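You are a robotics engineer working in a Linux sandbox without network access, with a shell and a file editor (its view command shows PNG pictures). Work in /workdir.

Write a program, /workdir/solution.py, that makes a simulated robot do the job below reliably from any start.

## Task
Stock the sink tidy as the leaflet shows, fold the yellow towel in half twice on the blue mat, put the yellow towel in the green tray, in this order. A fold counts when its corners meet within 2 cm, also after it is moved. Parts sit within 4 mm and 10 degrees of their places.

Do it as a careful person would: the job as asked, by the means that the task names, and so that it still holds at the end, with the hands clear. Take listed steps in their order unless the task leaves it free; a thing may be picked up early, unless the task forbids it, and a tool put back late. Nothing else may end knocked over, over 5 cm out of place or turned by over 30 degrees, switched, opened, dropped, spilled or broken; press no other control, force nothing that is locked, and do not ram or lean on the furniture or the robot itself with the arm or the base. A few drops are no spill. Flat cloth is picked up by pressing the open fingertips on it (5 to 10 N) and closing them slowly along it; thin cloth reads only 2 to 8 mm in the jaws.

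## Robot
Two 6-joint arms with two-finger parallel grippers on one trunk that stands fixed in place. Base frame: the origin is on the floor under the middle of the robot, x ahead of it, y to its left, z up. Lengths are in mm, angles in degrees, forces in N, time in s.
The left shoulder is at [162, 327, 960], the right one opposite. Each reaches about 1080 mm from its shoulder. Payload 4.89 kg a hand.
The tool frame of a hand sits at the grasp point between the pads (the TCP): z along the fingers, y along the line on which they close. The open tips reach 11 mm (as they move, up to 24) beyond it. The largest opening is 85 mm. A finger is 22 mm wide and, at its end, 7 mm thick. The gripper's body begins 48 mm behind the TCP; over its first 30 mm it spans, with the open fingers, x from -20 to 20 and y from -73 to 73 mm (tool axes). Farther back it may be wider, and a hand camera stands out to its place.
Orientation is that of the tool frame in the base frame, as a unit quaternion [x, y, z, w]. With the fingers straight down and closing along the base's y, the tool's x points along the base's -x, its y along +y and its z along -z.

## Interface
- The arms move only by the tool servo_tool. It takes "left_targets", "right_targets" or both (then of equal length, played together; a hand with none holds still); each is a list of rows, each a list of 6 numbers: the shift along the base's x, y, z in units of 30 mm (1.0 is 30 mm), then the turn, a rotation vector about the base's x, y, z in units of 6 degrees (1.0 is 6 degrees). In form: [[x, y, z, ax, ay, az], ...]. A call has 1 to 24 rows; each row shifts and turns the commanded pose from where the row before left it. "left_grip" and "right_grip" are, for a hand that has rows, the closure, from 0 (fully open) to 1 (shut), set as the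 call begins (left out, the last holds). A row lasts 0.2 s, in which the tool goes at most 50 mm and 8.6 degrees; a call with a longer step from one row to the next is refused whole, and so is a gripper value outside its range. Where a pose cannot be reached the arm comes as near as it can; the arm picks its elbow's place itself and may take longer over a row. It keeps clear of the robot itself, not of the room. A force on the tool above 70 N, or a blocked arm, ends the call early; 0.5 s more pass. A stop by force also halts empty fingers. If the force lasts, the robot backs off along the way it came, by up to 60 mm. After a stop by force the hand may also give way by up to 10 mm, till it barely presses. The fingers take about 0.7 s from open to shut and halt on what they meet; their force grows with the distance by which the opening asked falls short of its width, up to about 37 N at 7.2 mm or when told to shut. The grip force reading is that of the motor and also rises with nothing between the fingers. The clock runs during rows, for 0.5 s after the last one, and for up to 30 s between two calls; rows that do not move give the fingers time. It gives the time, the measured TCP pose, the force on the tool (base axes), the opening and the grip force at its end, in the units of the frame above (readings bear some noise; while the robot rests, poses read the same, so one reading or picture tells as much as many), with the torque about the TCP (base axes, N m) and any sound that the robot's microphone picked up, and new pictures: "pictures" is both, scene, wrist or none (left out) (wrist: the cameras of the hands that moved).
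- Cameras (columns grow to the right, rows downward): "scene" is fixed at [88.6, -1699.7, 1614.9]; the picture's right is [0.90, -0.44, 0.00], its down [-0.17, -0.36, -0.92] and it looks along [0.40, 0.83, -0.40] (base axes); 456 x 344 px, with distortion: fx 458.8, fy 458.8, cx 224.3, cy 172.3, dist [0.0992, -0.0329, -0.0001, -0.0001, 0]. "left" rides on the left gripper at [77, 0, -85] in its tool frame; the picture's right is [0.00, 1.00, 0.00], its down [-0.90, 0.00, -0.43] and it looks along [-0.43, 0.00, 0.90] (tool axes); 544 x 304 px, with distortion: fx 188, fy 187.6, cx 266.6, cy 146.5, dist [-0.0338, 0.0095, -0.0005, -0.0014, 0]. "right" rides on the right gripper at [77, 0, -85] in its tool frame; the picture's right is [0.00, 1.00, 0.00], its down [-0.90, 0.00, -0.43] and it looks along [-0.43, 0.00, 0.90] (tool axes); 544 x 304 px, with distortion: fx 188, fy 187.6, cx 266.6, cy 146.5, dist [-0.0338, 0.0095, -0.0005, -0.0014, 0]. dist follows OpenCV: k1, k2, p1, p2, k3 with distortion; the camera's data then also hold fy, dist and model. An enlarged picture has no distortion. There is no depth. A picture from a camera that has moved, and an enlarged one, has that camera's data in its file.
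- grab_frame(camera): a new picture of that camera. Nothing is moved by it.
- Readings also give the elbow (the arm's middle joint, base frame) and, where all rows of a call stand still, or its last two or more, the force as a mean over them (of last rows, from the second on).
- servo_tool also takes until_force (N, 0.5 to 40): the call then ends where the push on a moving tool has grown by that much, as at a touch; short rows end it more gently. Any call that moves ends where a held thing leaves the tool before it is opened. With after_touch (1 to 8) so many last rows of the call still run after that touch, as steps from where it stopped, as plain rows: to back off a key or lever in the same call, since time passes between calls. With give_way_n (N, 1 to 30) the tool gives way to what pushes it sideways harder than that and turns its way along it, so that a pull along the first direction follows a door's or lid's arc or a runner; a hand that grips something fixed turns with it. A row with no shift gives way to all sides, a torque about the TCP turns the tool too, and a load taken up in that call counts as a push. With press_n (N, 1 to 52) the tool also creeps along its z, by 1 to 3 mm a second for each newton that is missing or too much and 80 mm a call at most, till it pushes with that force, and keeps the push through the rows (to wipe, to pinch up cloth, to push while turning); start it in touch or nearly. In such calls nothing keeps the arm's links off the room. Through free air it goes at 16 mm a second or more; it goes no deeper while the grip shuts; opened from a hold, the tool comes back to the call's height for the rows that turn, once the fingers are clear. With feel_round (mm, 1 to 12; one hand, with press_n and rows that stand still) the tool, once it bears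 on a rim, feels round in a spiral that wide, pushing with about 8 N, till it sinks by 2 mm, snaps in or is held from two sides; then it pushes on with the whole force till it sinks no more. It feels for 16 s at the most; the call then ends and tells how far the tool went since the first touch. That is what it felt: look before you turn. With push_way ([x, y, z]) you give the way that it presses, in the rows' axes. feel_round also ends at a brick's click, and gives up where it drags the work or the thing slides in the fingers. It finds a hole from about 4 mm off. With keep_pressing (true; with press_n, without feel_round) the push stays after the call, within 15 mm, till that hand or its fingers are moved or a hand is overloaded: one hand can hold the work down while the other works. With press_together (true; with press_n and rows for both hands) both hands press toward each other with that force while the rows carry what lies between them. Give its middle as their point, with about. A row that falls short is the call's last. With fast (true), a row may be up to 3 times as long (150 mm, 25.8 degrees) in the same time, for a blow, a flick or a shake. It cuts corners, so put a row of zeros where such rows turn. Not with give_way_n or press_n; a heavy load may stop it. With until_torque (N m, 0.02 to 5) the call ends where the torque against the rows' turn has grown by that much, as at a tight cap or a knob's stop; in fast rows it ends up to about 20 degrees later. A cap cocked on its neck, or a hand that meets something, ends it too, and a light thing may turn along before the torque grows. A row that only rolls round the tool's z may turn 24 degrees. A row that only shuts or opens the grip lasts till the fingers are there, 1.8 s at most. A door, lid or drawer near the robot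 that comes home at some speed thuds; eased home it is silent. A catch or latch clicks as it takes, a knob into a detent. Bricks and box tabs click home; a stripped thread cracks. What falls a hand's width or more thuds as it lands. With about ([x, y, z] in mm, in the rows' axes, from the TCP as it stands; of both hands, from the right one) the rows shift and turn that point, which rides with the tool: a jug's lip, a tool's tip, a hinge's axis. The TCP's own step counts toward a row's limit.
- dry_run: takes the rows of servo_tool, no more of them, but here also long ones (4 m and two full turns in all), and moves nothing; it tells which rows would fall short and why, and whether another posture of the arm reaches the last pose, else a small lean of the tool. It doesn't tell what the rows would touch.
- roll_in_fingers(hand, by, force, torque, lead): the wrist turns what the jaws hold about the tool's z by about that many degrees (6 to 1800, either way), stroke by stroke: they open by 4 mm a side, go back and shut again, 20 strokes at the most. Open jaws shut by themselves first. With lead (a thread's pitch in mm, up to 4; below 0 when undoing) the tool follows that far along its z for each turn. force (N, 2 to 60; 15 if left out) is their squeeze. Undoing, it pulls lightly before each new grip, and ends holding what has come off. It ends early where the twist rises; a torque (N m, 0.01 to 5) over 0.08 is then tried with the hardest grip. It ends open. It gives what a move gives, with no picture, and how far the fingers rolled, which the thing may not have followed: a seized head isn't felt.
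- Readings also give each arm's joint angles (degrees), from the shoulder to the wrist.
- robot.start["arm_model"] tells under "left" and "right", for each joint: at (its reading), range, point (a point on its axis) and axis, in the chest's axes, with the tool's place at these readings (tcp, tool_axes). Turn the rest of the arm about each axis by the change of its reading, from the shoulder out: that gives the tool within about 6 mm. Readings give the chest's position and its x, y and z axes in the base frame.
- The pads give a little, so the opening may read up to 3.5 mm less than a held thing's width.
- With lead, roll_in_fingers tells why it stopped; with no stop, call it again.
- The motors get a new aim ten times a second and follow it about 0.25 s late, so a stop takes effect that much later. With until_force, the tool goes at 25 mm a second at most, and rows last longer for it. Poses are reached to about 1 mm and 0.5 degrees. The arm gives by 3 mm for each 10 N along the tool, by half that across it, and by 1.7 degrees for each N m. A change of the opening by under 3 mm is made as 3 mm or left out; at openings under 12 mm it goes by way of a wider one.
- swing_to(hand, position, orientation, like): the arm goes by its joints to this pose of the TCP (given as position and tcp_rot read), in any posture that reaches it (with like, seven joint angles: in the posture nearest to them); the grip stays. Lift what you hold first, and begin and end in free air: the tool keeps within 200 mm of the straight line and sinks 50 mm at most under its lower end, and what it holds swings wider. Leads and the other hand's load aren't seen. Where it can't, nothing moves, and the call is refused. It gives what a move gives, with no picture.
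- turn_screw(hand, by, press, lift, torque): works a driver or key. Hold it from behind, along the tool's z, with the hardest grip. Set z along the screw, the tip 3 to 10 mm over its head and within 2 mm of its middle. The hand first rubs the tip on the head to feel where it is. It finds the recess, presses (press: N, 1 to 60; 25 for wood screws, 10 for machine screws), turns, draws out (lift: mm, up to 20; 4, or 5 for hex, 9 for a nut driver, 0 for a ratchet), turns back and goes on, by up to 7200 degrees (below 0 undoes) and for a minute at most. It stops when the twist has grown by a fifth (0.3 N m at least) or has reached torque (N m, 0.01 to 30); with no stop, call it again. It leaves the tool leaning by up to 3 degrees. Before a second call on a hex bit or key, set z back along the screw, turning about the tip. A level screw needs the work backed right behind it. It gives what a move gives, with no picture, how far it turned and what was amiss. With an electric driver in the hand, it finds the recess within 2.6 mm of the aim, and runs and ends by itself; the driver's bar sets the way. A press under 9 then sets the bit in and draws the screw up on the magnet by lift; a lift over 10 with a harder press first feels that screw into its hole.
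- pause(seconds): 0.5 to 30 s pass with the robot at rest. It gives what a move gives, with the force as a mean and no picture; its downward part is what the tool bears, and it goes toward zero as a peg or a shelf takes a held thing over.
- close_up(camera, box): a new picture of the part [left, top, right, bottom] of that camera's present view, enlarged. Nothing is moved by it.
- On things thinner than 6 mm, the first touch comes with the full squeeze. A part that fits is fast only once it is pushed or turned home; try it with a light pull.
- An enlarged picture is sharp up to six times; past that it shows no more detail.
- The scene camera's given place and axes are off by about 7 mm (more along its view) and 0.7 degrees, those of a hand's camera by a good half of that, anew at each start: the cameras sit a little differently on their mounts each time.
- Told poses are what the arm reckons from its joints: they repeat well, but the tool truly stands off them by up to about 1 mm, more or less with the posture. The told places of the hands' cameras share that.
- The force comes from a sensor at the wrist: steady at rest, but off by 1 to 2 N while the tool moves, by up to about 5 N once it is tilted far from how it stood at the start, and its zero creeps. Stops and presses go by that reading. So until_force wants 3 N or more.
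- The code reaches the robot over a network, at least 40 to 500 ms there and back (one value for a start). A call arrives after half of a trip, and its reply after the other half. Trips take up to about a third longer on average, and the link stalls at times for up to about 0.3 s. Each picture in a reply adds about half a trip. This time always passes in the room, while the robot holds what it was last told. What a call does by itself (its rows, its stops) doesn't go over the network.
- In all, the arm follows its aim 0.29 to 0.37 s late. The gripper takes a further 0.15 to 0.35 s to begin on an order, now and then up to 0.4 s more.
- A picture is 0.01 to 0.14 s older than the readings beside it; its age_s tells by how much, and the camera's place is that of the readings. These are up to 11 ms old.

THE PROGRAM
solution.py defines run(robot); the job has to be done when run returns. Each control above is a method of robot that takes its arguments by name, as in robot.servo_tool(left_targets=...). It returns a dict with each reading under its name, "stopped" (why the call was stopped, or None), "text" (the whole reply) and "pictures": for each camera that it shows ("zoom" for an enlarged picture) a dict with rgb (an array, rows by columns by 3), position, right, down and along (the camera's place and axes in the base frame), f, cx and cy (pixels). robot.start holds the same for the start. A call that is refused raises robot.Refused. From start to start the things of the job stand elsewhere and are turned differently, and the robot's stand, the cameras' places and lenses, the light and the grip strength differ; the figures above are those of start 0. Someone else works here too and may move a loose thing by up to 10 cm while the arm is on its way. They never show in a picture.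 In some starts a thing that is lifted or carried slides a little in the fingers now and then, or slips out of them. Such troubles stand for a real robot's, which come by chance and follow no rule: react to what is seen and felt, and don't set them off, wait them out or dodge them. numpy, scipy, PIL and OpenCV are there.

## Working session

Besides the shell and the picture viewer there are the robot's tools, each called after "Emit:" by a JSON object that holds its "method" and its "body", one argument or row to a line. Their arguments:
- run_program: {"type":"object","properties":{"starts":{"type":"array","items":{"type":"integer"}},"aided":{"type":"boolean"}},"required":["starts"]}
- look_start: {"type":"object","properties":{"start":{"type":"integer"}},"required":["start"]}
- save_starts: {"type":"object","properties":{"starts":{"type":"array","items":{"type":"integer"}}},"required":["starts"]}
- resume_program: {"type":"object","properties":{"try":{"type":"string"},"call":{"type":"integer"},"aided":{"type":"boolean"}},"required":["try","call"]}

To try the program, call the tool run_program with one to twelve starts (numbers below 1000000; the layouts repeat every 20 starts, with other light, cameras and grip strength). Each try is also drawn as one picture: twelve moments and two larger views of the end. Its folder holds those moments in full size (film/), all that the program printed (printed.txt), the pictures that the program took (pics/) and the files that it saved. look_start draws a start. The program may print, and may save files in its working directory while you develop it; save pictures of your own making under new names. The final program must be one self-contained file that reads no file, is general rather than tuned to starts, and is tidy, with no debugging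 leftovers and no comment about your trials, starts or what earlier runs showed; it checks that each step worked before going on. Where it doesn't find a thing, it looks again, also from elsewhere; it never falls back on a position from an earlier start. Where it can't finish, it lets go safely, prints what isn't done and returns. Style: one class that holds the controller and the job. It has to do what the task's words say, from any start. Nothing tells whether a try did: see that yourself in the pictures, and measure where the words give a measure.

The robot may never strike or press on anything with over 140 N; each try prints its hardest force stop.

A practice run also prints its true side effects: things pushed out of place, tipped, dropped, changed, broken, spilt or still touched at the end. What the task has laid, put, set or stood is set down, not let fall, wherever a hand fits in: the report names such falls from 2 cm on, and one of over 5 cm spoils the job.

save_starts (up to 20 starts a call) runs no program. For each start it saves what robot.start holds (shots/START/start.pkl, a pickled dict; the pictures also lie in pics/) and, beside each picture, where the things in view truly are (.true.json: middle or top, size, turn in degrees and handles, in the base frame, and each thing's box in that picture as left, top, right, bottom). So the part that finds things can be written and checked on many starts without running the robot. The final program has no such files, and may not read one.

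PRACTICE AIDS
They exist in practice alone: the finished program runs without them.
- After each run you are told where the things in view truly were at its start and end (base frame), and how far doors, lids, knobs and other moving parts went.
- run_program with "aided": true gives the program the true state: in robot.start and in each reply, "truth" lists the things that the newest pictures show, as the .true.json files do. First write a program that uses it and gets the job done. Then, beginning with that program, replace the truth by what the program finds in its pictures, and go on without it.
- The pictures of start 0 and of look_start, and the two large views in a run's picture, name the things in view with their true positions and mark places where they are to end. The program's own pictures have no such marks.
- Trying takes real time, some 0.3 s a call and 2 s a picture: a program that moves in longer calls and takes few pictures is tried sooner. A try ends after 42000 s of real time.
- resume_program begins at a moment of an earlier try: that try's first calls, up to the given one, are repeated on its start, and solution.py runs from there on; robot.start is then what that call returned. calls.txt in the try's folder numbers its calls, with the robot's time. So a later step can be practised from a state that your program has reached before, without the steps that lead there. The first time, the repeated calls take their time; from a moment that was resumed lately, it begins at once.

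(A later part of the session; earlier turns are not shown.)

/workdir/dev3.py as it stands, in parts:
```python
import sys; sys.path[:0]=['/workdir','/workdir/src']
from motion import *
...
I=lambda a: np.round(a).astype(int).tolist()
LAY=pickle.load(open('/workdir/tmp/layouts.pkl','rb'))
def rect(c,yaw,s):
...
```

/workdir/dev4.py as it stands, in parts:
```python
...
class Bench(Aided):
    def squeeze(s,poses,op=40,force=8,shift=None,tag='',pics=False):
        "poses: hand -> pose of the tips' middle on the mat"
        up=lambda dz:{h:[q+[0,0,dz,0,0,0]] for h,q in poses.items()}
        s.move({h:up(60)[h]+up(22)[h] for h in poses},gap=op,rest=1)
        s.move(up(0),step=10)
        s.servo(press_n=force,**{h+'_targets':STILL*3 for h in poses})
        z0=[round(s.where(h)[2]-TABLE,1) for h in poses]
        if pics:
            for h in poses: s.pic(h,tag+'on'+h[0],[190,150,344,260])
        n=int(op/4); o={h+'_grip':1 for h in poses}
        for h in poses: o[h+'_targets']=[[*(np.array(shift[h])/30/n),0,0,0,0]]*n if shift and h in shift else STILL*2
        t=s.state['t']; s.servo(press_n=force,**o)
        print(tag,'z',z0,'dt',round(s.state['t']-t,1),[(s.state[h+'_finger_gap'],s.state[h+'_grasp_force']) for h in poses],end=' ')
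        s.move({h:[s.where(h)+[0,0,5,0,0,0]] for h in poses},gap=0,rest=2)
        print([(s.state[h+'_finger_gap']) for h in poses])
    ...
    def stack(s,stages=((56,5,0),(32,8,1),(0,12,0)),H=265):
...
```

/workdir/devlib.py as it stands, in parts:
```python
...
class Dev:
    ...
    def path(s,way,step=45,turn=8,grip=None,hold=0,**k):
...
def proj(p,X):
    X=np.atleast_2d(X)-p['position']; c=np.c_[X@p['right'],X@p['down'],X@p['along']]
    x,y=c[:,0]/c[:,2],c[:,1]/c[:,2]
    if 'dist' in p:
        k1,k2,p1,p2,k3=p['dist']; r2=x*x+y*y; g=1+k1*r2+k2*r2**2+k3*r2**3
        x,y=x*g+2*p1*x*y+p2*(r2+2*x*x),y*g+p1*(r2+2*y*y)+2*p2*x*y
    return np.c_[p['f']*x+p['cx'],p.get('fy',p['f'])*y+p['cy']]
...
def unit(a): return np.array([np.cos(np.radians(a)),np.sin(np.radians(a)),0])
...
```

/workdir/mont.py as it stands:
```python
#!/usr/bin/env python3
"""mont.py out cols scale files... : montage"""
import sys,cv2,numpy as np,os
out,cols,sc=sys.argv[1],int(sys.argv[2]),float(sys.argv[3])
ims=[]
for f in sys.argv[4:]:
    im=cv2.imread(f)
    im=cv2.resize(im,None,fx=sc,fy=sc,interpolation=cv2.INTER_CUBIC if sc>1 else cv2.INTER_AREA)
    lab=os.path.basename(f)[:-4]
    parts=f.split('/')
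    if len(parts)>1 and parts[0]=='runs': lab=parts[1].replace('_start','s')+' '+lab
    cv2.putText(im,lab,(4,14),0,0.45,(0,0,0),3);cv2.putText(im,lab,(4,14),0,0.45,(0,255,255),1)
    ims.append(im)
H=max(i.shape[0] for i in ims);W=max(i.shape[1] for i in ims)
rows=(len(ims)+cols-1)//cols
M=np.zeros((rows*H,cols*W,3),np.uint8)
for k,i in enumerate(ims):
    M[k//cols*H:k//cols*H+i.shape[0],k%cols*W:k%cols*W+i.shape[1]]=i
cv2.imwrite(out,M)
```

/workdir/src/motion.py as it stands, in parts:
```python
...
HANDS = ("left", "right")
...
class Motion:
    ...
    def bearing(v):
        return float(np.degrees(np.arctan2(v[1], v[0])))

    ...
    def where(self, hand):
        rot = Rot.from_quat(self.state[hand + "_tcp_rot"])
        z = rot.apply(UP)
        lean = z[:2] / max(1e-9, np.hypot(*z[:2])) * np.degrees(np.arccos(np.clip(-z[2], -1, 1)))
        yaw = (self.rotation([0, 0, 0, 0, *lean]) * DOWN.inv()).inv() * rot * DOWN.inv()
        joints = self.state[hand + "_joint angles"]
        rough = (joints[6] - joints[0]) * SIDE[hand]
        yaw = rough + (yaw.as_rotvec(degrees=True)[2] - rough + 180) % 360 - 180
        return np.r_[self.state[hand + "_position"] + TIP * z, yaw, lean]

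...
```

View /workdir/tmp/m.png

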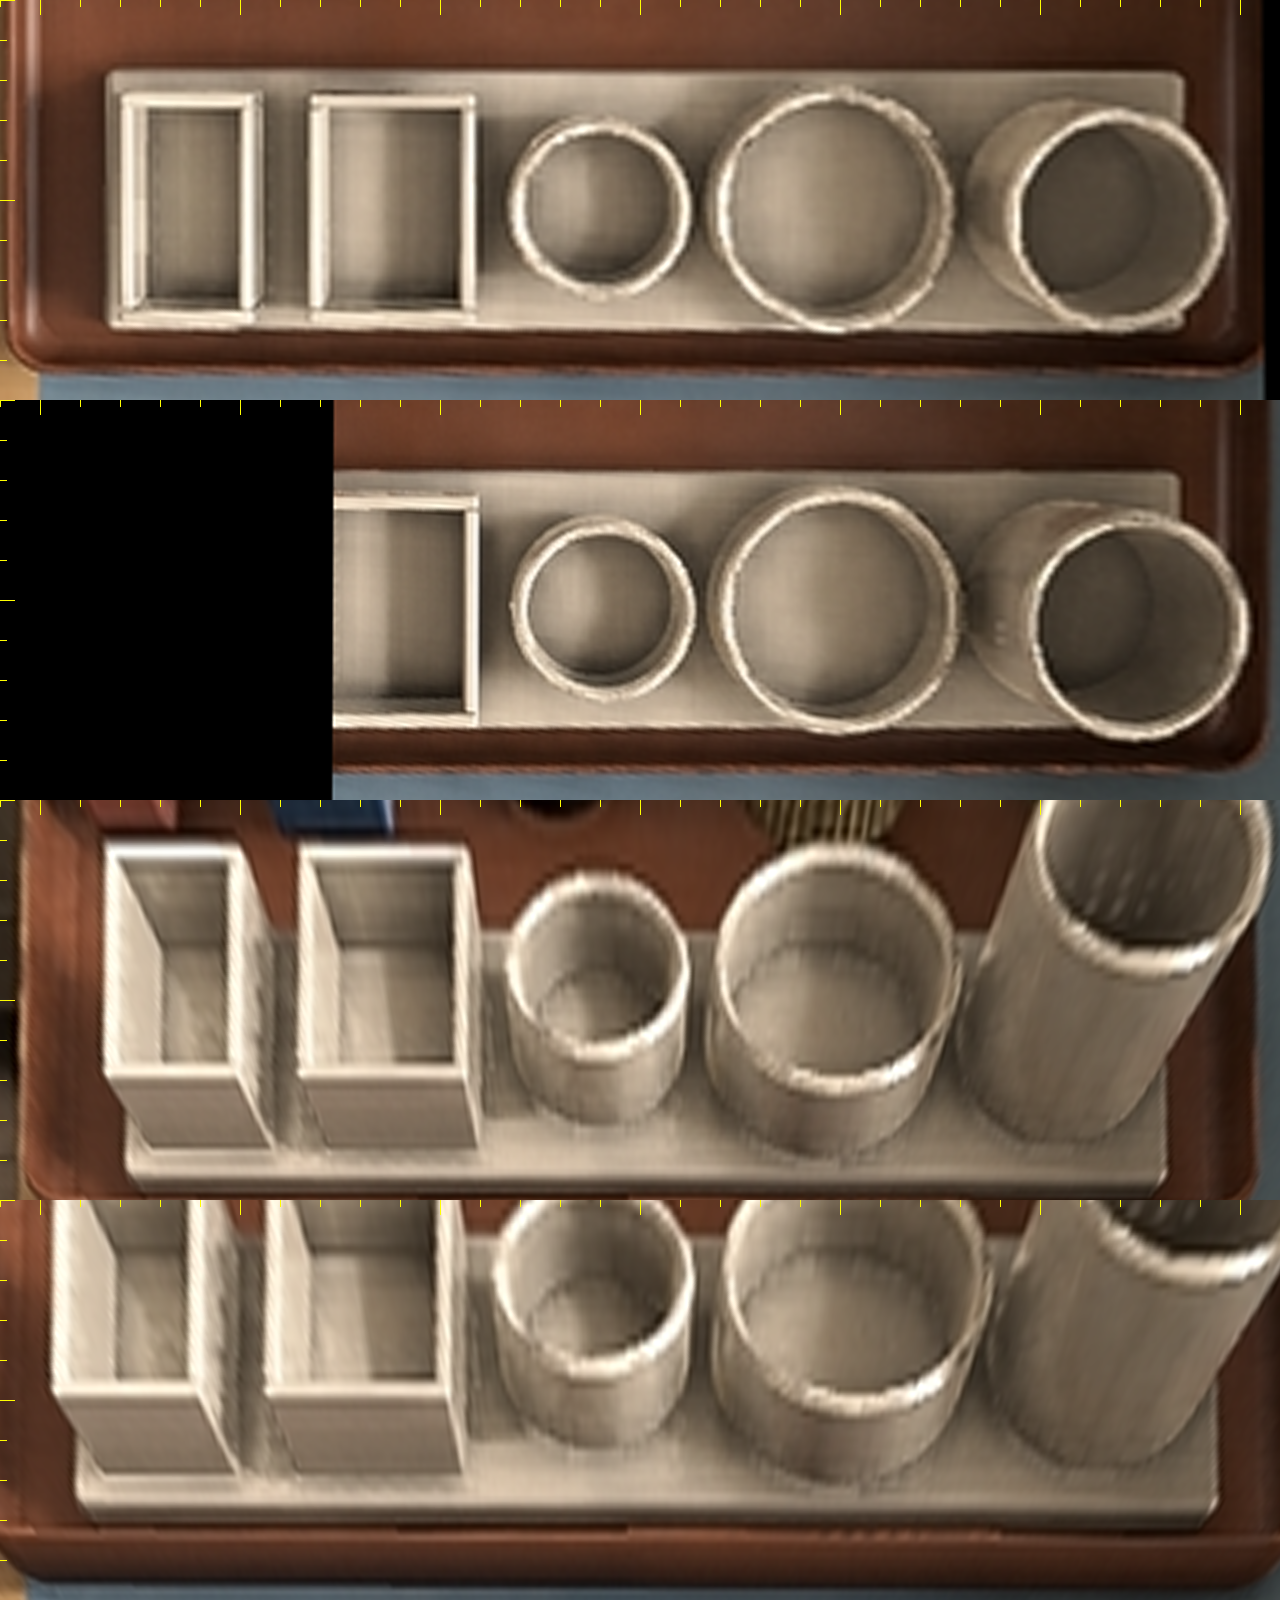

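```bash
cd /workdir; cat > tmp/col.py <<'E'
import sys; sys.path.insert(0,'/workdir')
from devlib import *
import glob
L=pickle.load(open('tmp/layouts.pkl','rb'))
out={}
for n in (0,1,2,3,5,6,10,14):
    p=pickle.load(open(f'runs/023_start{n}/topz.pkl','rb'))['pic']; l=L[n]; t=l['white sink tidy']; c=np.array(t['centre']); a=unit(t['yaw']+90); b=unit(t['yaw']+180)
    C=lambda k,dz,da=0,db=0: np.array(l[k]['centre'])*[1,1,0]+[0,0,dz]+a*da+b*db
    pts={'mat':c*[1,1,0]+[0,0,740]-b*80,'tray':c*[1,1,0]+[0,0,744]+b*50,'tidy':c*[1,1,0]+[0,0,749]+a*48,'bottle':C('small dish soap bottle',758,-22),'brush':C('wooden palm brush',806),'stop':C('black sink stopper',754,-12),'blocktop':C('blue scouring block',786),'soap':C('pink soap bar',784)}
    im=cv2.GaussianBlur(p['rgb'],(0,0),1.5)
    for k,X in pts.items():
        u=np.round(proj(p,X)[0]).astype(int)
        if 0<=u[1]<307: out.setdefault(k,[]).append(im[u[1],u[0]].tolist())
for k,v in out.items(): print(k,v)
E
python tmp/col.py; python mont.py tmp/m.png 3 1.1 runs/023_start{1,2,10}/topz.png runs/023_start{1,2,6}/sv0l.png runs/023_start{1,2,6}/sv1r.png;  python mont.py tmp/m2.png 1 3 runs/023_start3/openl.png
```

```text
mat [[85, 99, 110], [96, 109, 115], [140, 155, 163], [109, 127, 137], [115, 134, 134], [68, 83, 88], [124, 140, 147], [106, 119, 123]]
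tray [[82, 49, 36], [96, 58, 42], [119, 69, 48], [114, 66, 45], [113, 70, 46], [85, 54, 40], [126, 75, 53], [126, 74, 53]]
tidy [[139, 126, 111], [158, 139, 116], [136, 116, 93], [156, 138, 114], [190, 174, 139], [133, 125, 108], [177, 156, 132], [169, 148, 123]]
bottle [[31, 52, 19], [41, 49, 19], [24, 40, 11], [34, 37, 12], [43, 72, 24], [33, 36, 14], [36, 39, 13], [36, 46, 14]]
brush [[137, 97, 59], [179, 128, 75], [175, 123, 72], [153, 106, 59], [215, 163, 92], [152, 115, 67], [197, 141, 81], [227, 164, 94]]
stop [[32, 29, 27], [41, 35, 31], [26, 22, 19], [27, 22, 19], [42, 39, 33], [27, 24, 22], [40, 31, 27], [52, 39, 33]]
blocktop [[31, 45, 34], [58, 80, 61], [78, 102, 77], [54, 74, 55], [56, 79, 56], [46, 70, 55], [70, 94, 70], [67, 90, 69]]
soap [[183, 109, 97], [254, 165, 143], [254, 205, 180], [241, 152, 130], [254, 162, 130], [218, 141, 123], [254, 187, 163], [253, 175, 152]]
```

View /workdir/tmp/m.png

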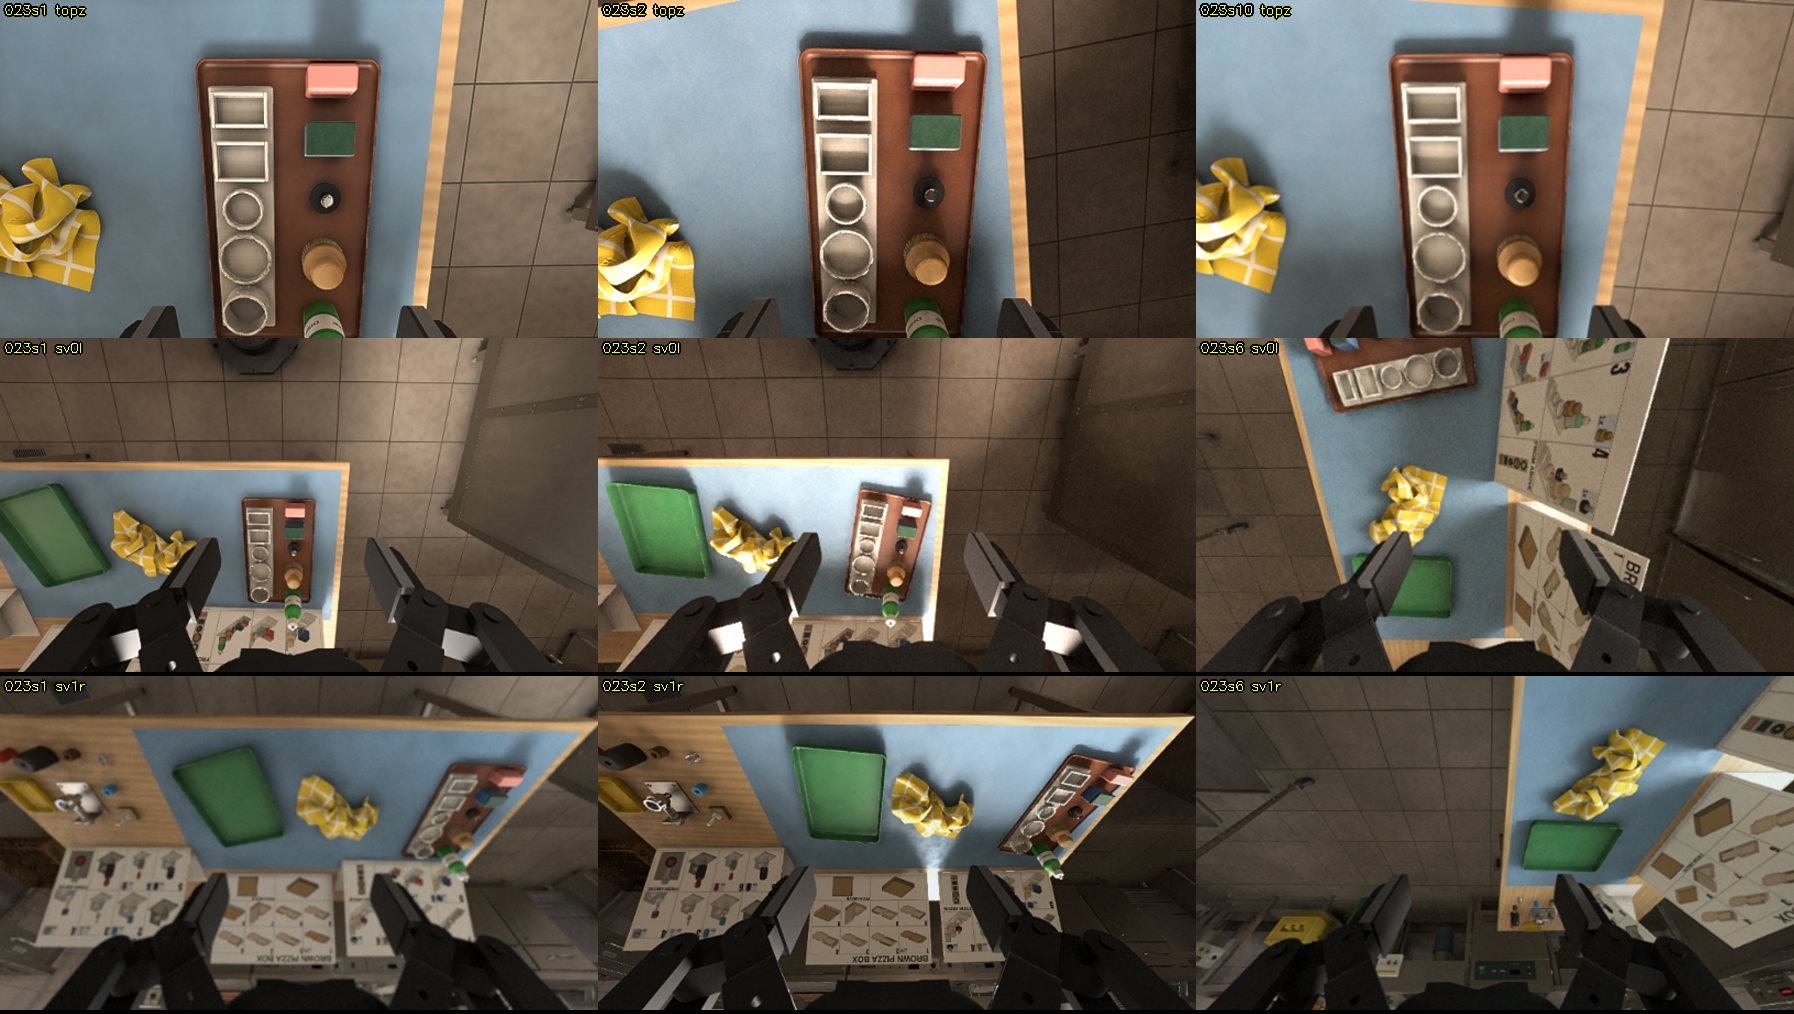

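View /workdir/tmp/m2.png

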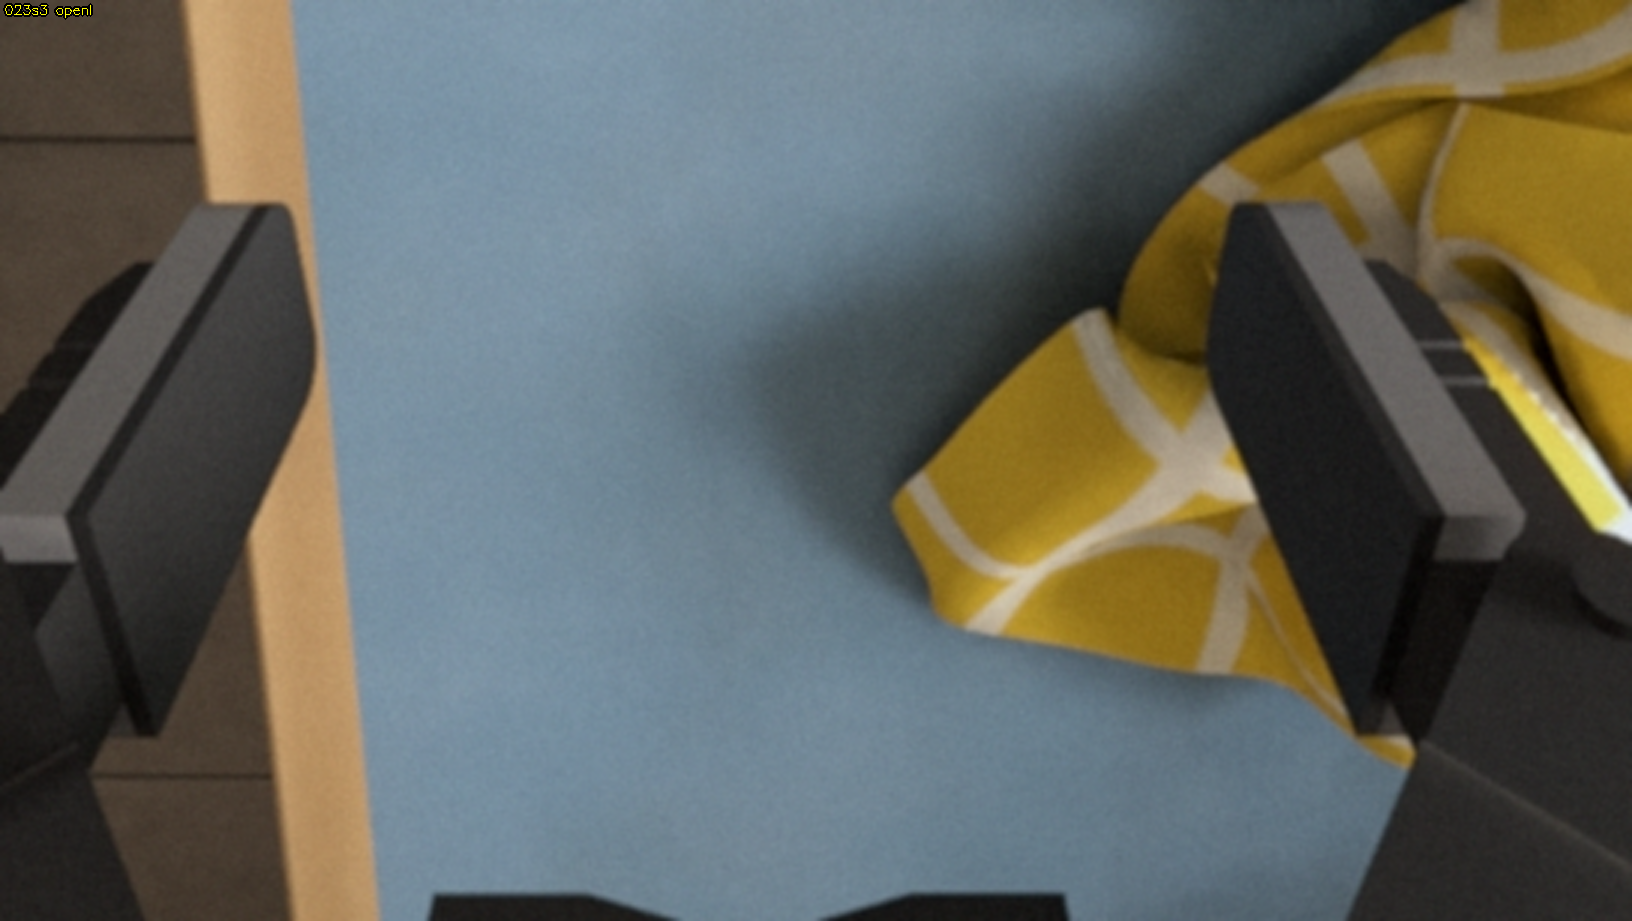

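```bash
cd /workdir; cat > src/sight.py <<'E'
import cv2
from motion import *


class Sight:
    @staticmethod
    def project(picture, points):
        """The pixels at which a picture shows points."""
        seen = (np.asarray(points, float) - picture["position"]) @ np.c_[picture["right"], picture["down"], picture["along"]]
        depth = np.maximum(seen[..., 2], 1.0)
        x, y = seen[..., 0] / depth, seen[..., 1] / depth
        if picture.get("dist") is not None:
            k1, k2, p1, p2, k3 = picture["dist"]
            r2 = np.minimum(x * x + y * y, 4.0)
            gain = 1 + r2 * (k1 + r2 * (k2 + r2 * k3))
            x, y = x * gain + 2 * p1 * x * y + p2 * (r2 + 2 * x * x), y * gain + p1 * (r2 + 2 * y * y) + 2 * p2 * x * y
        return np.stack([picture["f"] * x + picture["cx"], picture.get("fy", picture["f"]) * y + picture["cy"]], -1)

    @staticmethod
    def sample(image, pixels, border=cv2.BORDER_CONSTANT):
        """An image's values at an array (rows, columns, 2) of pixels."""
        return cv2.remap(image, np.clip(pixels, -9999, 9999).astype(np.float32), None, cv2.INTER_LINEAR, borderMode=border)

    @staticmethod
    def lines(*strokes, pitch=2.0):
        """Points along strokes (lists of corners), and the stroke's direction at each."""
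        points, ways = [], []
        for stroke in strokes:
            stroke = np.asarray(stroke, float)
            for a, b in zip(stroke, stroke[1:]):
                length = np.linalg.norm(b - a)
                count = max(1, round(length / pitch))
                points += list(a + np.outer((np.arange(count) + 0.5) / count, b - a))
                ways += [(b - a) / length] * count
        return np.array(points), np.array(ways)

    @staticmethod
    def placed(points, places):
        """A thing's own points in the base frame, for each of its places [x, y, yaw]."""
        places = np.atleast_2d(places)
        c, s = np.cos(np.radians(places[:, 2:3])), np.sin(np.radians(places[:, 2:3]))
        x, y, z = np.asarray(points, float).T
        return np.stack([places[:, :1] + c * x - s * y, places[:, 1:2] + s * x + c * y, 0 * c + z], -1)

    def snap(self, picture, outline, put, start, spans):
        """Fits an outline (points, directions) to a picture's edges. put(points, tries) places it for each row
        of parameters. Returns the best parameters within about `spans` of `start`, and their edges' contrast."""
        points, ways = outline
        here = self.project(picture, put(points, np.array([start]))[0])
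        along = self.project(picture, put(points + ways, np.array([start]))[0]) - here
        scale = np.percentile(np.linalg.norm(along, axis=1), 80)
        normals = along[:, ::-1] * [1, -1] / np.maximum(np.linalg.norm(along, axis=1)[:, None], 1e-6)
        steps = [np.linspace(-span, span, 7) if span else [0.0] for span in spans]
        grid = np.stack(np.meshgrid(*steps), -1).reshape(-1, len(spans))
        image = np.log(picture["rgb"].astype(np.float32) + 12)
        best = np.array(start, float)
        for shrink in 0.5 ** np.arange(7):
            reach = max(1.0, scale * spans[0] * shrink / 4)
            soft = cv2.GaussianBlur(image, (0, 0), max(0.8, reach / 2))
            tries = best + grid * shrink
            pixels = self.project(picture, put(points, tries))
            a, b = (self.sample(soft, pixels + side * reach * normals, cv2.BORDER_REPLICATE) for side in (1, -1))
            scores = np.sqrt(np.linalg.norm(a - b, axis=-1) + 0.03).mean(1) ** 2
            best = tries[np.argmax(scores)]
        return best, scores.max()

    def mount_error(self, picture, hand):
        """How far the camera sits off its given place, in tool axes, by where it shows the open fingers' pads."""
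        rot, tcp = Rot.from_quat(self.state[hand + "_tcp_rot"]).as_matrix(), np.array(self.state[hand + "_position"])
        inner = self.state[hand + "_finger_gap"] / 2
        strokes = []
        for y, thick in ((inner, 7.5), (-inner, -7.5)):
            strokes += [[(-11, y, -22), (-11, y, 6)], [(-6, y, 11), (6, y, 11)], [(11, y + thick, -24), (11, y + thick, 6)]]
            strokes += [[(10, y + 0.15 * thick, 10.2), (10, y + 0.9 * thick, 10.2)]] * 4
        put = lambda points, tries: (points - tries[:, None]) @ rot.T + tcp
        return self.snap(picture, self.lines(*strokes, pitch=1.0), put, np.zeros(3), (9, 9, 9))
E
cat > tmp/vt.py <<'E'
import sys; sys.path[:0]=['/workdir','/workdir/src']
from sight import *
import pickle,glob
np.set_printoptions(precision=1,suppress=True,linewidth=170)
L=pickle.load(open('/workdir/tmp/layouts.pkl','rb'))
class V(Motion,Sight):
    def snap(s,picture,outline,put,start,spans,**k):
        r=Sight.snap(s,picture,outline,put,start,spans,**k); s.drawn=s.project(picture,put(outline[0],np.array([r[0]]))[0]); return r
def load(f):
    d=pickle.load(open(f,'rb')); v=V(); v.state=d['state']; return v,d['pic'],d
def draw(p,px,sc=2,im=None):
    if im is None: im=cv2.resize(p['rgb'][:,:,::-1],None,fx=sc,fy=sc,interpolation=cv2.INTER_CUBIC)
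    for u in px: cv2.circle(im,tuple(np.round(((u+0.5)*sc-0.5)*8).astype(int).tolist()),4,(0,0,255),-1,cv2.LINE_AA,3)
    return im
def mont(ims,cols,out='/workdir/tmp/m.png'):
    H=max(i.shape[0] for i in ims);W=max(i.shape[1] for i in ims); M=np.zeros(((len(ims)+cols-1)//cols*H,cols*W,3),np.uint8)
    for k,i in enumerate(ims): M[k//cols*H:k//cols*H+i.shape[0],k%cols*W:k%cols*W+i.shape[1]]=i
    cv2.imwrite(out,M)
E
cat > tmp/t1.py <<'E'
from vt import *
ims=[]
for n in (0,1,2,3,5,6,10,14):
  for h in HANDS:
    v,p,d=load(f'/workdir/runs/023_start{n}/open{h[0]}.pkl'); e,sc=v.mount_error(p,h)
    if n in(3,10): ims.append(draw(p,v.drawn,1.7))
    o=[v.mount_error(*(lambda v2,p2,_:(setattr(v,'state',v2.state) or p2,h))(*load(f'/workdir/runs/023_start{n}/{k}{h[0]}.pkl'))) for k in('sv0','sv1')]
    print(n,h,e,round(sc,2),o[0][0],o[1][0])
mont(ims,2)
E
cd tmp; time python t1.py
```

```text
0 left [ 2.7 -4.2 -0.8] 0.46 [ 2.3 -3.3 -0.4] [ 1.9 -3.4  0.1]
0 right [4.8 5.9 0.9] 0.34 [0.8 3.9 7.3] [1.  3.7 7.2]
1 left [1.6 1.  0.2] 0.6 [1.8 1.6 0.1] [ 1.5  1.4 -0.1]
1 right [ 2.  -3.  -1.5] 0.51 [ 1.5 -3.2 -1.1] [ 0.7 -3.7  0.5]
2 left [ 0.3 -2.4 -1.9] 0.42 [-0.6 -1.5 -2. ] [-0.6 -1.5 -1.3]
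2 right [-6.6 -0.1  1.9] 0.57 [-6.9 -0.8  2.8] [-6.3 -0.8  2.9]
3 left [ 1.2  1.  -2.2] 0.56 [ 0.8  0.7 -0.9] [ 0.5  0.3 -0.8]
3 right [ 5.4  2.9 -1.4] 0.66 [ 4.9  2.8 -0.4] [ 5.6  2.7 -1.3]
5 left [-1.6 -1.6  2. ] 0.54 [-2.  -1.1  2.2] [-1.6 -0.8  2.4]
5 right [-7.7 -0.6  5. ] 0.61 [-7.9 -0.6  5.6] [-7.6 -0.4  5.5]
6 left [-2.6  1.3  0.2] 0.51 [-3.2  1.2  0.3] [ 2.1 -2.1 -8.1]
6 right [ 1.1  3.8 -0.5] 0.56 [1.2 3.5 0.3] [1.3 3.4 0.1]
10 left [ 3.1  1.6 -2.8] 0.51 [ 3.5  2.  -3.1] [ 3.8  2.1 -1.9]
10 right [3.  1.6 2.9] 0.5 [3.1 1.2 2.6] [3.2 1.5 3.7]
14 left [ 6.6 -2.7 -3.5] 0.57 [ 5.9 -2.2 -2.8] [-2.8 -6.2  7.9]
14 right [-0.3  0.1  6.4] 0.59 [-0.6 -0.5  6.4] [-0.4  0.1  6.7]
real	0m3.713s
user	0m3.201s
sys	0m0.400s
```

View /workdir/tmp/m.png

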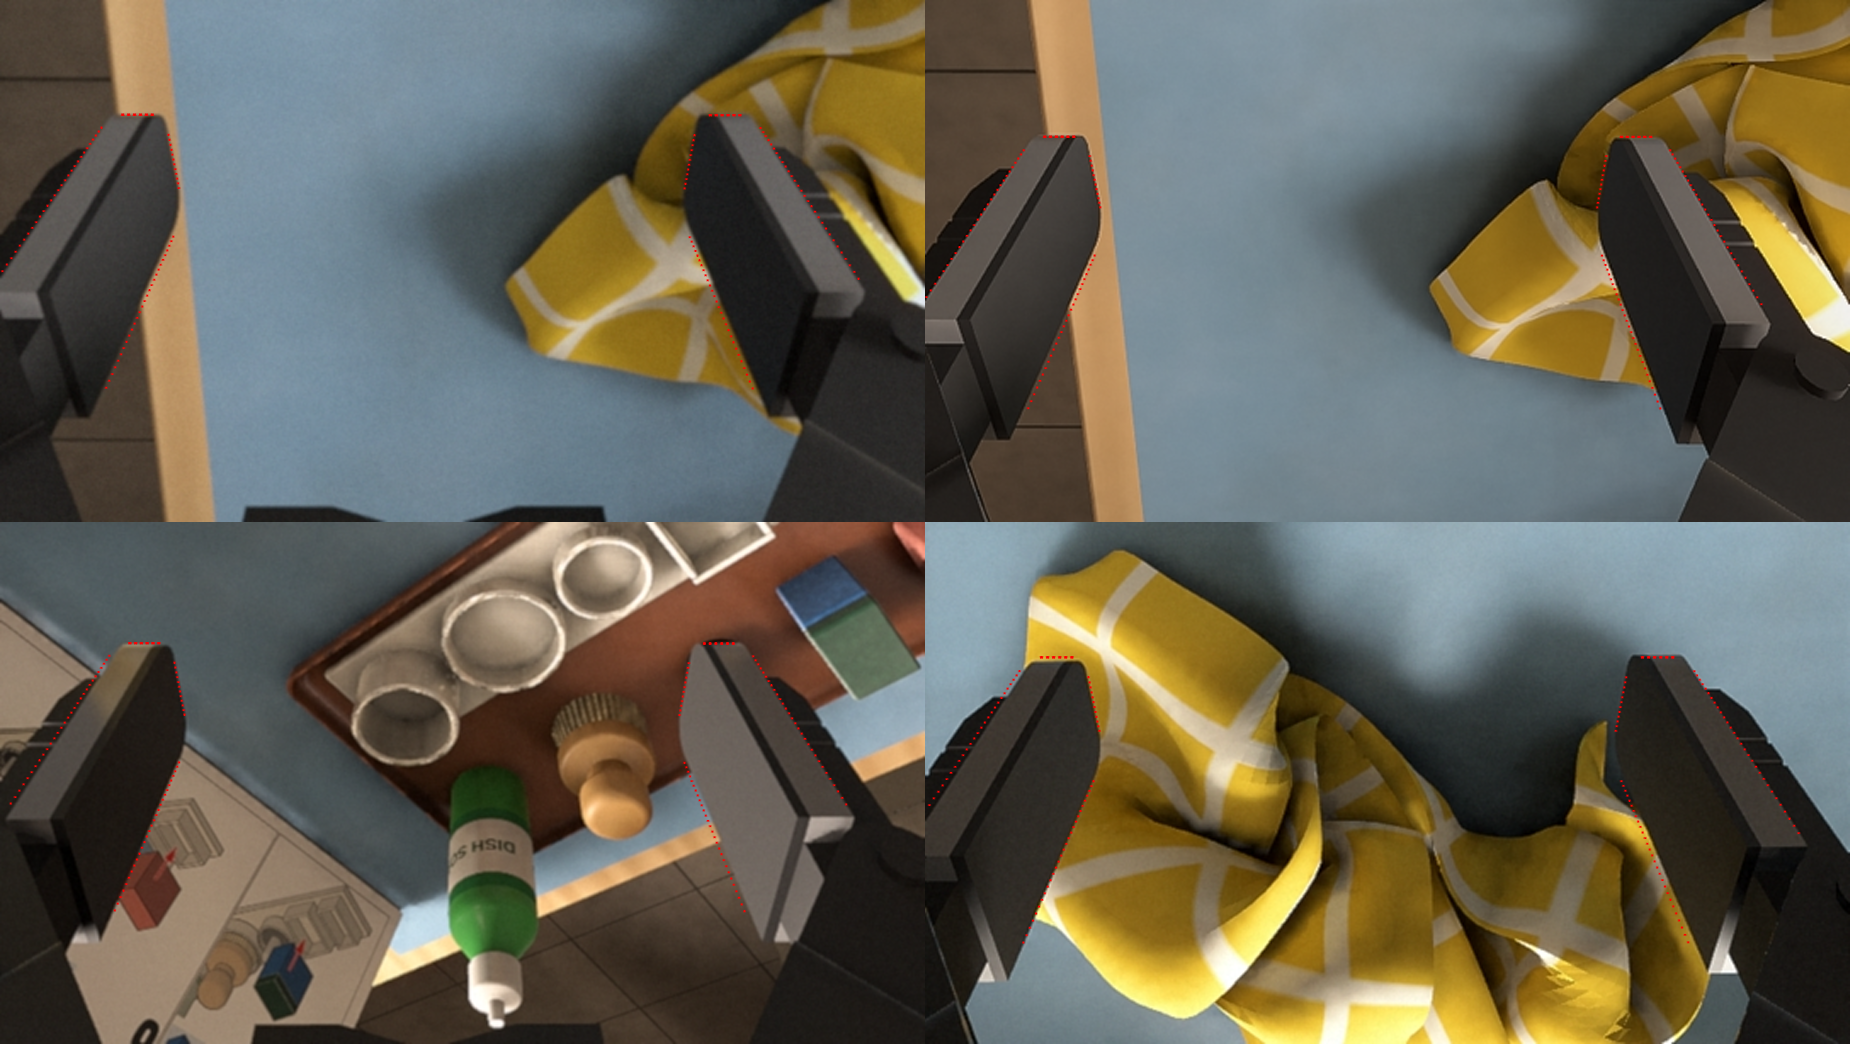

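```bash
cd /workdir/tmp; cat > t2.py <<'E'
from vt import *
from scipy.optimize import least_squares
from scipy.ndimage import map_coordinates
D=[]
for n in (0,1,2,3,5,6,10,14):
  for h in HANDS:
    if (n,h) in((0,'right'),(2,'right')): continue
    v,p,d=load(f'/workdir/runs/023_start{n}/open{h[0]}.pkl'); e,sc=v.mount_error(p,h)
    rot=Rot.from_quat(v.state[h+'_tcp_rot']); tcp=np.array(v.state[h+'_position'])
    q=dict(p,position=rot.inv().apply(p['position']-tcp),**{k:rot.inv().apply(p[k]) for k in('right','down','along')})
    D.append([q,np.r_[e,0,0,0],cv2.GaussianBlur(np.log(p['rgb'].astype(np.float32)+12),(0,0),0.9),n,h])
print(D[0][0]['position'],D[0][0]['along'],D[0][0]['f'])
g0=np.array([42.65,42.65,42.65,50.15,50.15,10.2])
def model(g):
    S=[]
    for s in(1,-1):
        S+=[np.linspace((-11,s*g[0],-22),(-11,s*g[1],4),20),np.linspace((-5,s*g[2],11),(5,s*g[2],11),8),np.linspace((11,s*g[3],-22),(11,s*g[4],4),20),np.linspace((10,s*44.5,g[5]),(10,s*48,g[5]),12)]
    return np.vstack(S),np.vstack([np.repeat([(x[-1]-x[0])/np.linalg.norm(x[-1]-x[0])],len(x),0) for x in S])
def pr(q,m,X):
    r=Rot.from_rotvec(m[3:],degrees=True); return Sight.project(dict(q,position=q['position']+m[:3],**{k:r.apply(q[k]) for k in('right','down','along')}),X)
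g=g0.copy()
for it,R in enumerate((6,4,3,2.5,2.5)):
    X,W=model(g); obs=[]
    for q,m,im,*_ in D:
        u=pr(q,m,X); t=pr(q,m,X+W)-u; nn=t[:,::-1]*[1,-1]/np.linalg.norm(t,axis=1)[:,None]; o=np.arange(-R,R+.01,0.1)
        P=u[:,None]+o[None,:,None]*nn[:,None]; a=Sight.sample(im,P+nn[:,None],1); b=Sight.sample(im,P-nn[:,None],1); c=np.linalg.norm(a-b,axis=-1)
        k=c.argmax(1); obs.append((u+o[k][:,None]*nn,nn,np.minimum(c.max(1)/0.4,1)*((k>0)&(k<len(o)-1))))
    def res(x):
        X,_=model(x[:6]); r=[]
        for i,(d,(u,nn,w)) in enumerate(zip(D,obs)):
            m=x[6+6*i:12+6*i]; r+=[((pr(d[0],m,X)-u)*nn).sum(1)*w*0.5,m[3:]/0.4,m[:3]/5]
        return np.concatenate(r)
    x=least_squares(res,np.r_[g,np.concatenate([d[1] for d in D])],loss='soft_l1',f_scale=0.4,max_nfev=12).x; g=x[:6]
    for i,d in enumerate(D): d[1]=x[6+6*i:12+6*i]
    print(np.round(g,2).tolist(),np.median(np.abs(res(x))))
for d in D: print(d[3],d[4],np.round(d[1],2).tolist())
mont([draw(d[0],pr(d[0],d[1],model(g)[0]),1.7) for d in D if d[3] in(3,10)],2)
E
time python t2.py
```

```text
[ 76.9   0.7 -84.3] [-0.4 -0.   0.9] 431.4
[42.1, 42.11, 42.3, 48.4, 48.37, 7.93] 0.10352623682430576
[42.07, 42.08, 42.44, 48.36, 48.29, 7.61] 0.08782423505685204
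[42.07, 42.08, 42.41, 48.35, 48.27, 7.66] 0.08228579311835607
[42.11, 42.12, 42.42, 48.41, 48.33, 7.77] 0.08392102245946192
[42.07, 42.08, 42.45, 48.34, 48.27, 7.57] 0.08577545806281908
0 left [0.55, -4.87, -0.23, -0.13, -0.02, -0.26]
1 left [-0.48, 0.59, 0.09, -0.16, 0.09, -0.03]
1 right [-0.17, -2.87, -1.6, 0.16, 0.07, -0.15]
2 left [-1.73, -2.36, -1.1, -0.03, -0.15, -0.02]
3 left [-0.84, 1.15, -1.62, -0.09, -0.19, 0.2]
3 right [3.11, 2.71, -0.68, 0.06, -0.13, -0.1]
5 left [-3.54, -1.23, 2.67, 0.01, -0.07, 0.35]
5 right [-10.28, -0.89, 4.87, -0.08, 0.46, -0.03]
6 left [-4.13, 2.23, 0.81, -0.04, -0.51, 0.71]
6 right [-1.31, 3.84, -0.46, -0.21, 0.14, 0.28]
10 left [1.07, 0.85, -2.57, -0.28, 0.02, -0.09]
10 right [1.04, 1.37, 3.33, -0.45, 0.01, 0.39]
14 left [4.04, -2.98, -3.02, -0.05, 0.05, -0.15]
14 right [-2.63, -0.13, 6.79, -0.08, 0.06, -0.05]
real	0m4.502s
user	0m6.554s
sys	0m0.239s
```

```bash
cd /workdir/tmp; cat > t3.py <<'E'
from vt import *
from scipy.optimize import least_squares
from scipy.sparse import lil_matrix
N=(0,1,2,3,5,6,10,14); M0={0:[0.55,-4.87,-0.23],1:[-0.48,0.59,0.09],2:[-1.73,-2.36,-1.1],3:[3.11,2.71,-0.68],5:[-3.54,-1.23,2.67],6:[-1.31,3.84,-0.46],10:[1.07,0.85,-2.57],14:[4.04,-2.98,-3.02]}
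def prep(f,h):
    v,p,d=load(f); rot=Rot.from_quat(v.state[h+'_tcp_rot']); return p,rot,cv2.GaussianBlur(np.log(p['rgb'].astype(np.float32)+12),(0,0),0.8),np.array(v.state[h+'_position'])
def pr(P,m,X):
    p,rot=P[:2]; r=Rot.from_rotvec(rot.apply(m[3:]),degrees=True); return Sight.project(dict(p,position=p['position']+rot.apply(m[:3]),**{k:r.apply(p[k]) for k in('right','down','along')}),X)
def fing(g):
    S=[]
    for s in(1,-1): S+=[np.linspace((-g[3],s*g[0],-22),(-g[3],s*g[0],4),12),np.linspace((-5,s*g[0],g[4]),(5,s*g[0],g[4]),6),np.linspace((g[3],s*g[1],-22),(g[3],s*g[1],4),12),np.linspace((10,s*44.5,g[2]),(10,s*48,g[2]),8)]
    return np.vstack(S),np.vstack([np.repeat([(x[-1]-x[0])/np.linalg.norm(x[-1]-x[0])],len(x),0) for x in S])
def tidy(g):
    P=[];W=[];t=np.linspace(0,2*np.pi,24,endpoint=False)
    for i in range(3): P.append(np.c_[g[i]+g[5+i]*np.cos(t),g[5+i]*np.sin(t),0*t+g[11+i]]); W.append(np.c_[-np.sin(t),np.cos(t),0*t])
    for i in(3,4):
        for s in(1,-1):
            P+=[np.linspace((g[i]+s*g[5+i],-20,g[11+i]),(g[i]+s*g[5+i],20,g[11+i]),8),np.linspace((g[i]-9,s*g[10],g[11+i]),(g[i]+9,s*g[10],g[11+i]),5)]; W+=[np.repeat([[0,1,0]],8,0),np.repeat([[1,0,0]],5,0)]
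    return np.vstack(P),np.vstack(W)
g=np.array([108,48.5,-9.7,-61.6,-112, 24.8,28.8,20.8,18.8,14.8,26.8, 781,763,763,763,763.]); fg=np.array([42.1,48.35,7.6,11,11])
S=[]
for n in N:
    h='right' if n in(3,6) else 'left'; t=L[n]['white sink tidy']; pl=np.array([*t['centre'][:2],t['yaw']+90])
    a=np.array(L[n]['small dish soap bottle']['centre'][:2])-L[n]['pink soap bar']['centre'][:2]; pl[2]=(pl[2]+Motion.bearing(a))/2
    S.append(dict(n=n,m=np.r_[M0[n],0,0,0],pl0=pl,pl=pl.copy(),F=prep(f'/workdir/runs/023_start{n}/open{h[0]}.pkl',h),P=[prep(f'/workdir/runs/023_start{n}/{k}.pkl',h) for k in('topz','nearz','partz','sidez')]))
def meas(P,m,X,W,R,ridge):
    u=pr(P,m,X); t=pr(P,m,X+W)-u; nn=t[:,::-1]*[1,-1]/np.linalg.norm(t,axis=1)[:,None]; o=np.arange(-R,R+.01,0.1); Q=u[:,None]+o[None,:,None]*nn[:,None]; im=P[2]
    if ridge: c=(Sight.sample(im,Q,1)-(Sight.sample(im,Q+2.5*nn[:,None],1)+Sight.sample(im,Q-2.5*nn[:,None],1))/2).mean(-1)*3
    else: c=np.linalg.norm(Sight.sample(im,Q+nn[:,None],1)-Sight.sample(im,Q-nn[:,None],1),axis=-1)
    k=c.argmax(1); ok=(k>0)&(k<len(o)-1)&(u>3).all(1)&(u<[540,303]).all(1); return u+o[k][:,None]*nn,nn,np.clip(c.max(1)/0.4,0,1)*ok
F3=lambda s,X:s['F'][1].apply(X)+s['F'][3]
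for R in (7,5,4,3,2.5,2.5):
    X,W=tidy(g); FX,FW=fing(fg)
    for s in S:
        Xp=Sight.placed(X,s['pl'])[0]; Wp=Sight.placed(X+W,s['pl'])[0]-Xp
        s['obs']=[meas(P,s['m'],Xp,Wp,R,1) for P in s['P']]; s['fo']=meas(s['F'],s['m'],F3(s,FX),s['F'][1].apply(FW),R,0)
    def res(x):
        X,_=tidy(x[:16]); FX,_=fing(x[16:21]); r=[(x[16:21]-[42.4,48.6,7.6,11,11])/1.0]
        for i,s in enumerate(S):
            m=x[21+9*i:27+9*i]; pl=x[27+9*i:30+9*i]; Xp=Sight.placed(X,pl)[0]
            for P,(u,nn,w) in zip(s['P'],s['obs']): r.append(((pr(P,m,Xp)-u)*nn).sum(1)*w*0.25)
            u,nn,w=s['fo']; r+=[((pr(s['F'],m,F3(s,FX))-u)*nn).sum(1)*w*0.7,m[3:]/0.6,m[:3]/6,(pl-s['pl0'])/[0.6,0.6,0.25]]
        return np.concatenate(r)
    x=least_squares(res,np.r_[g,fg,np.concatenate([np.r_[s['m'],s['pl']] for s in S])],loss='soft_l1',f_scale=0.5,max_nfev=8).x; g=x[:16]; fg=x[16:21]
    for i,s in enumerate(S): s['m']=x[21+9*i:27+9*i]; s['pl']=x[27+9*i:30+9*i]
print(np.round(g,2).tolist(),np.round(fg,2).tolist())
for s in S: print(s['n'],np.round(s['m'],2).tolist(),np.round(s['pl']-s['pl0'],2).tolist(),[round(float(np.median(np.abs(((pr(P,s['m'],Sight.placed(tidy(g)[0],s['pl'])[0])-u)*nn).sum(1))[w>0.3])),2) for P,(u,nn,w) in zip(s['P'],s['obs'])])
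pickle.dump({s['n']:(s['m'],s['pl']) for s in S},open('mounts23.pkl','wb'))
s=S[3]; mont([draw(P[0],pr(P,s['m'],Sight.placed(tidy(g)[0],s['pl'])[0]),1.7) for P in s['P']],2)
E
time python t3.py
```

```text
[109.44, 46.34, -12.09, -64.05, -115.06, 24.93, 28.7, 20.75, 18.94, 15.03, 27.15, 780.62, 764.86, 764.68, 765.68, 765.65] [42.85, 48.99, 8.14, 11.35, 10.76]
0 [1.9, -5.57, -1.24, -0.39, -0.08, -0.41] [-0.56, -0.46, -0.03] [0.32, 0.35, 0.4, 0.21]
1 [0.36, 0.92, -1.55, -0.07, 0.4, 0.08] [-0.83, -0.42, -0.09] [0.29, 0.3, 0.3, 0.22]
2 [-0.26, -2.98, -1.85, -0.34, -0.34, -0.12] [0.4, -0.48, 0.04] [0.41, 0.49, 0.57, 0.3]
3 [4.57, 3.11, -1.58, 0.19, -0.23, -0.01] [0.38, -0.23, -0.02] [0.29, 0.22, 0.3, 0.3]
5 [-2.03, -1.55, 1.83, -0.06, -0.32, 0.23] [-0.29, -0.2, -0.03] [0.2, 0.29, 0.69, 0.19]
6 [-0.48, 3.72, -2.14, -0.23, 0.47, 0.2] [-0.13, 0.31, -0.09] [0.3, 0.3, 0.39, 0.28]
10 [1.73, 1.92, -4.27, -0.08, 0.46, 0.33] [0.62, -0.27, -0.19] [0.3, 0.42, 0.51, 0.22]
14 [5.68, -3.39, -3.78, -0.18, -0.19, -0.25] [0.55, -1.06, 0.16] [0.34, 0.39, 0.48, 0.39]
real	0m10.903s
user	0m13.984s
sys	0m0.274s
```

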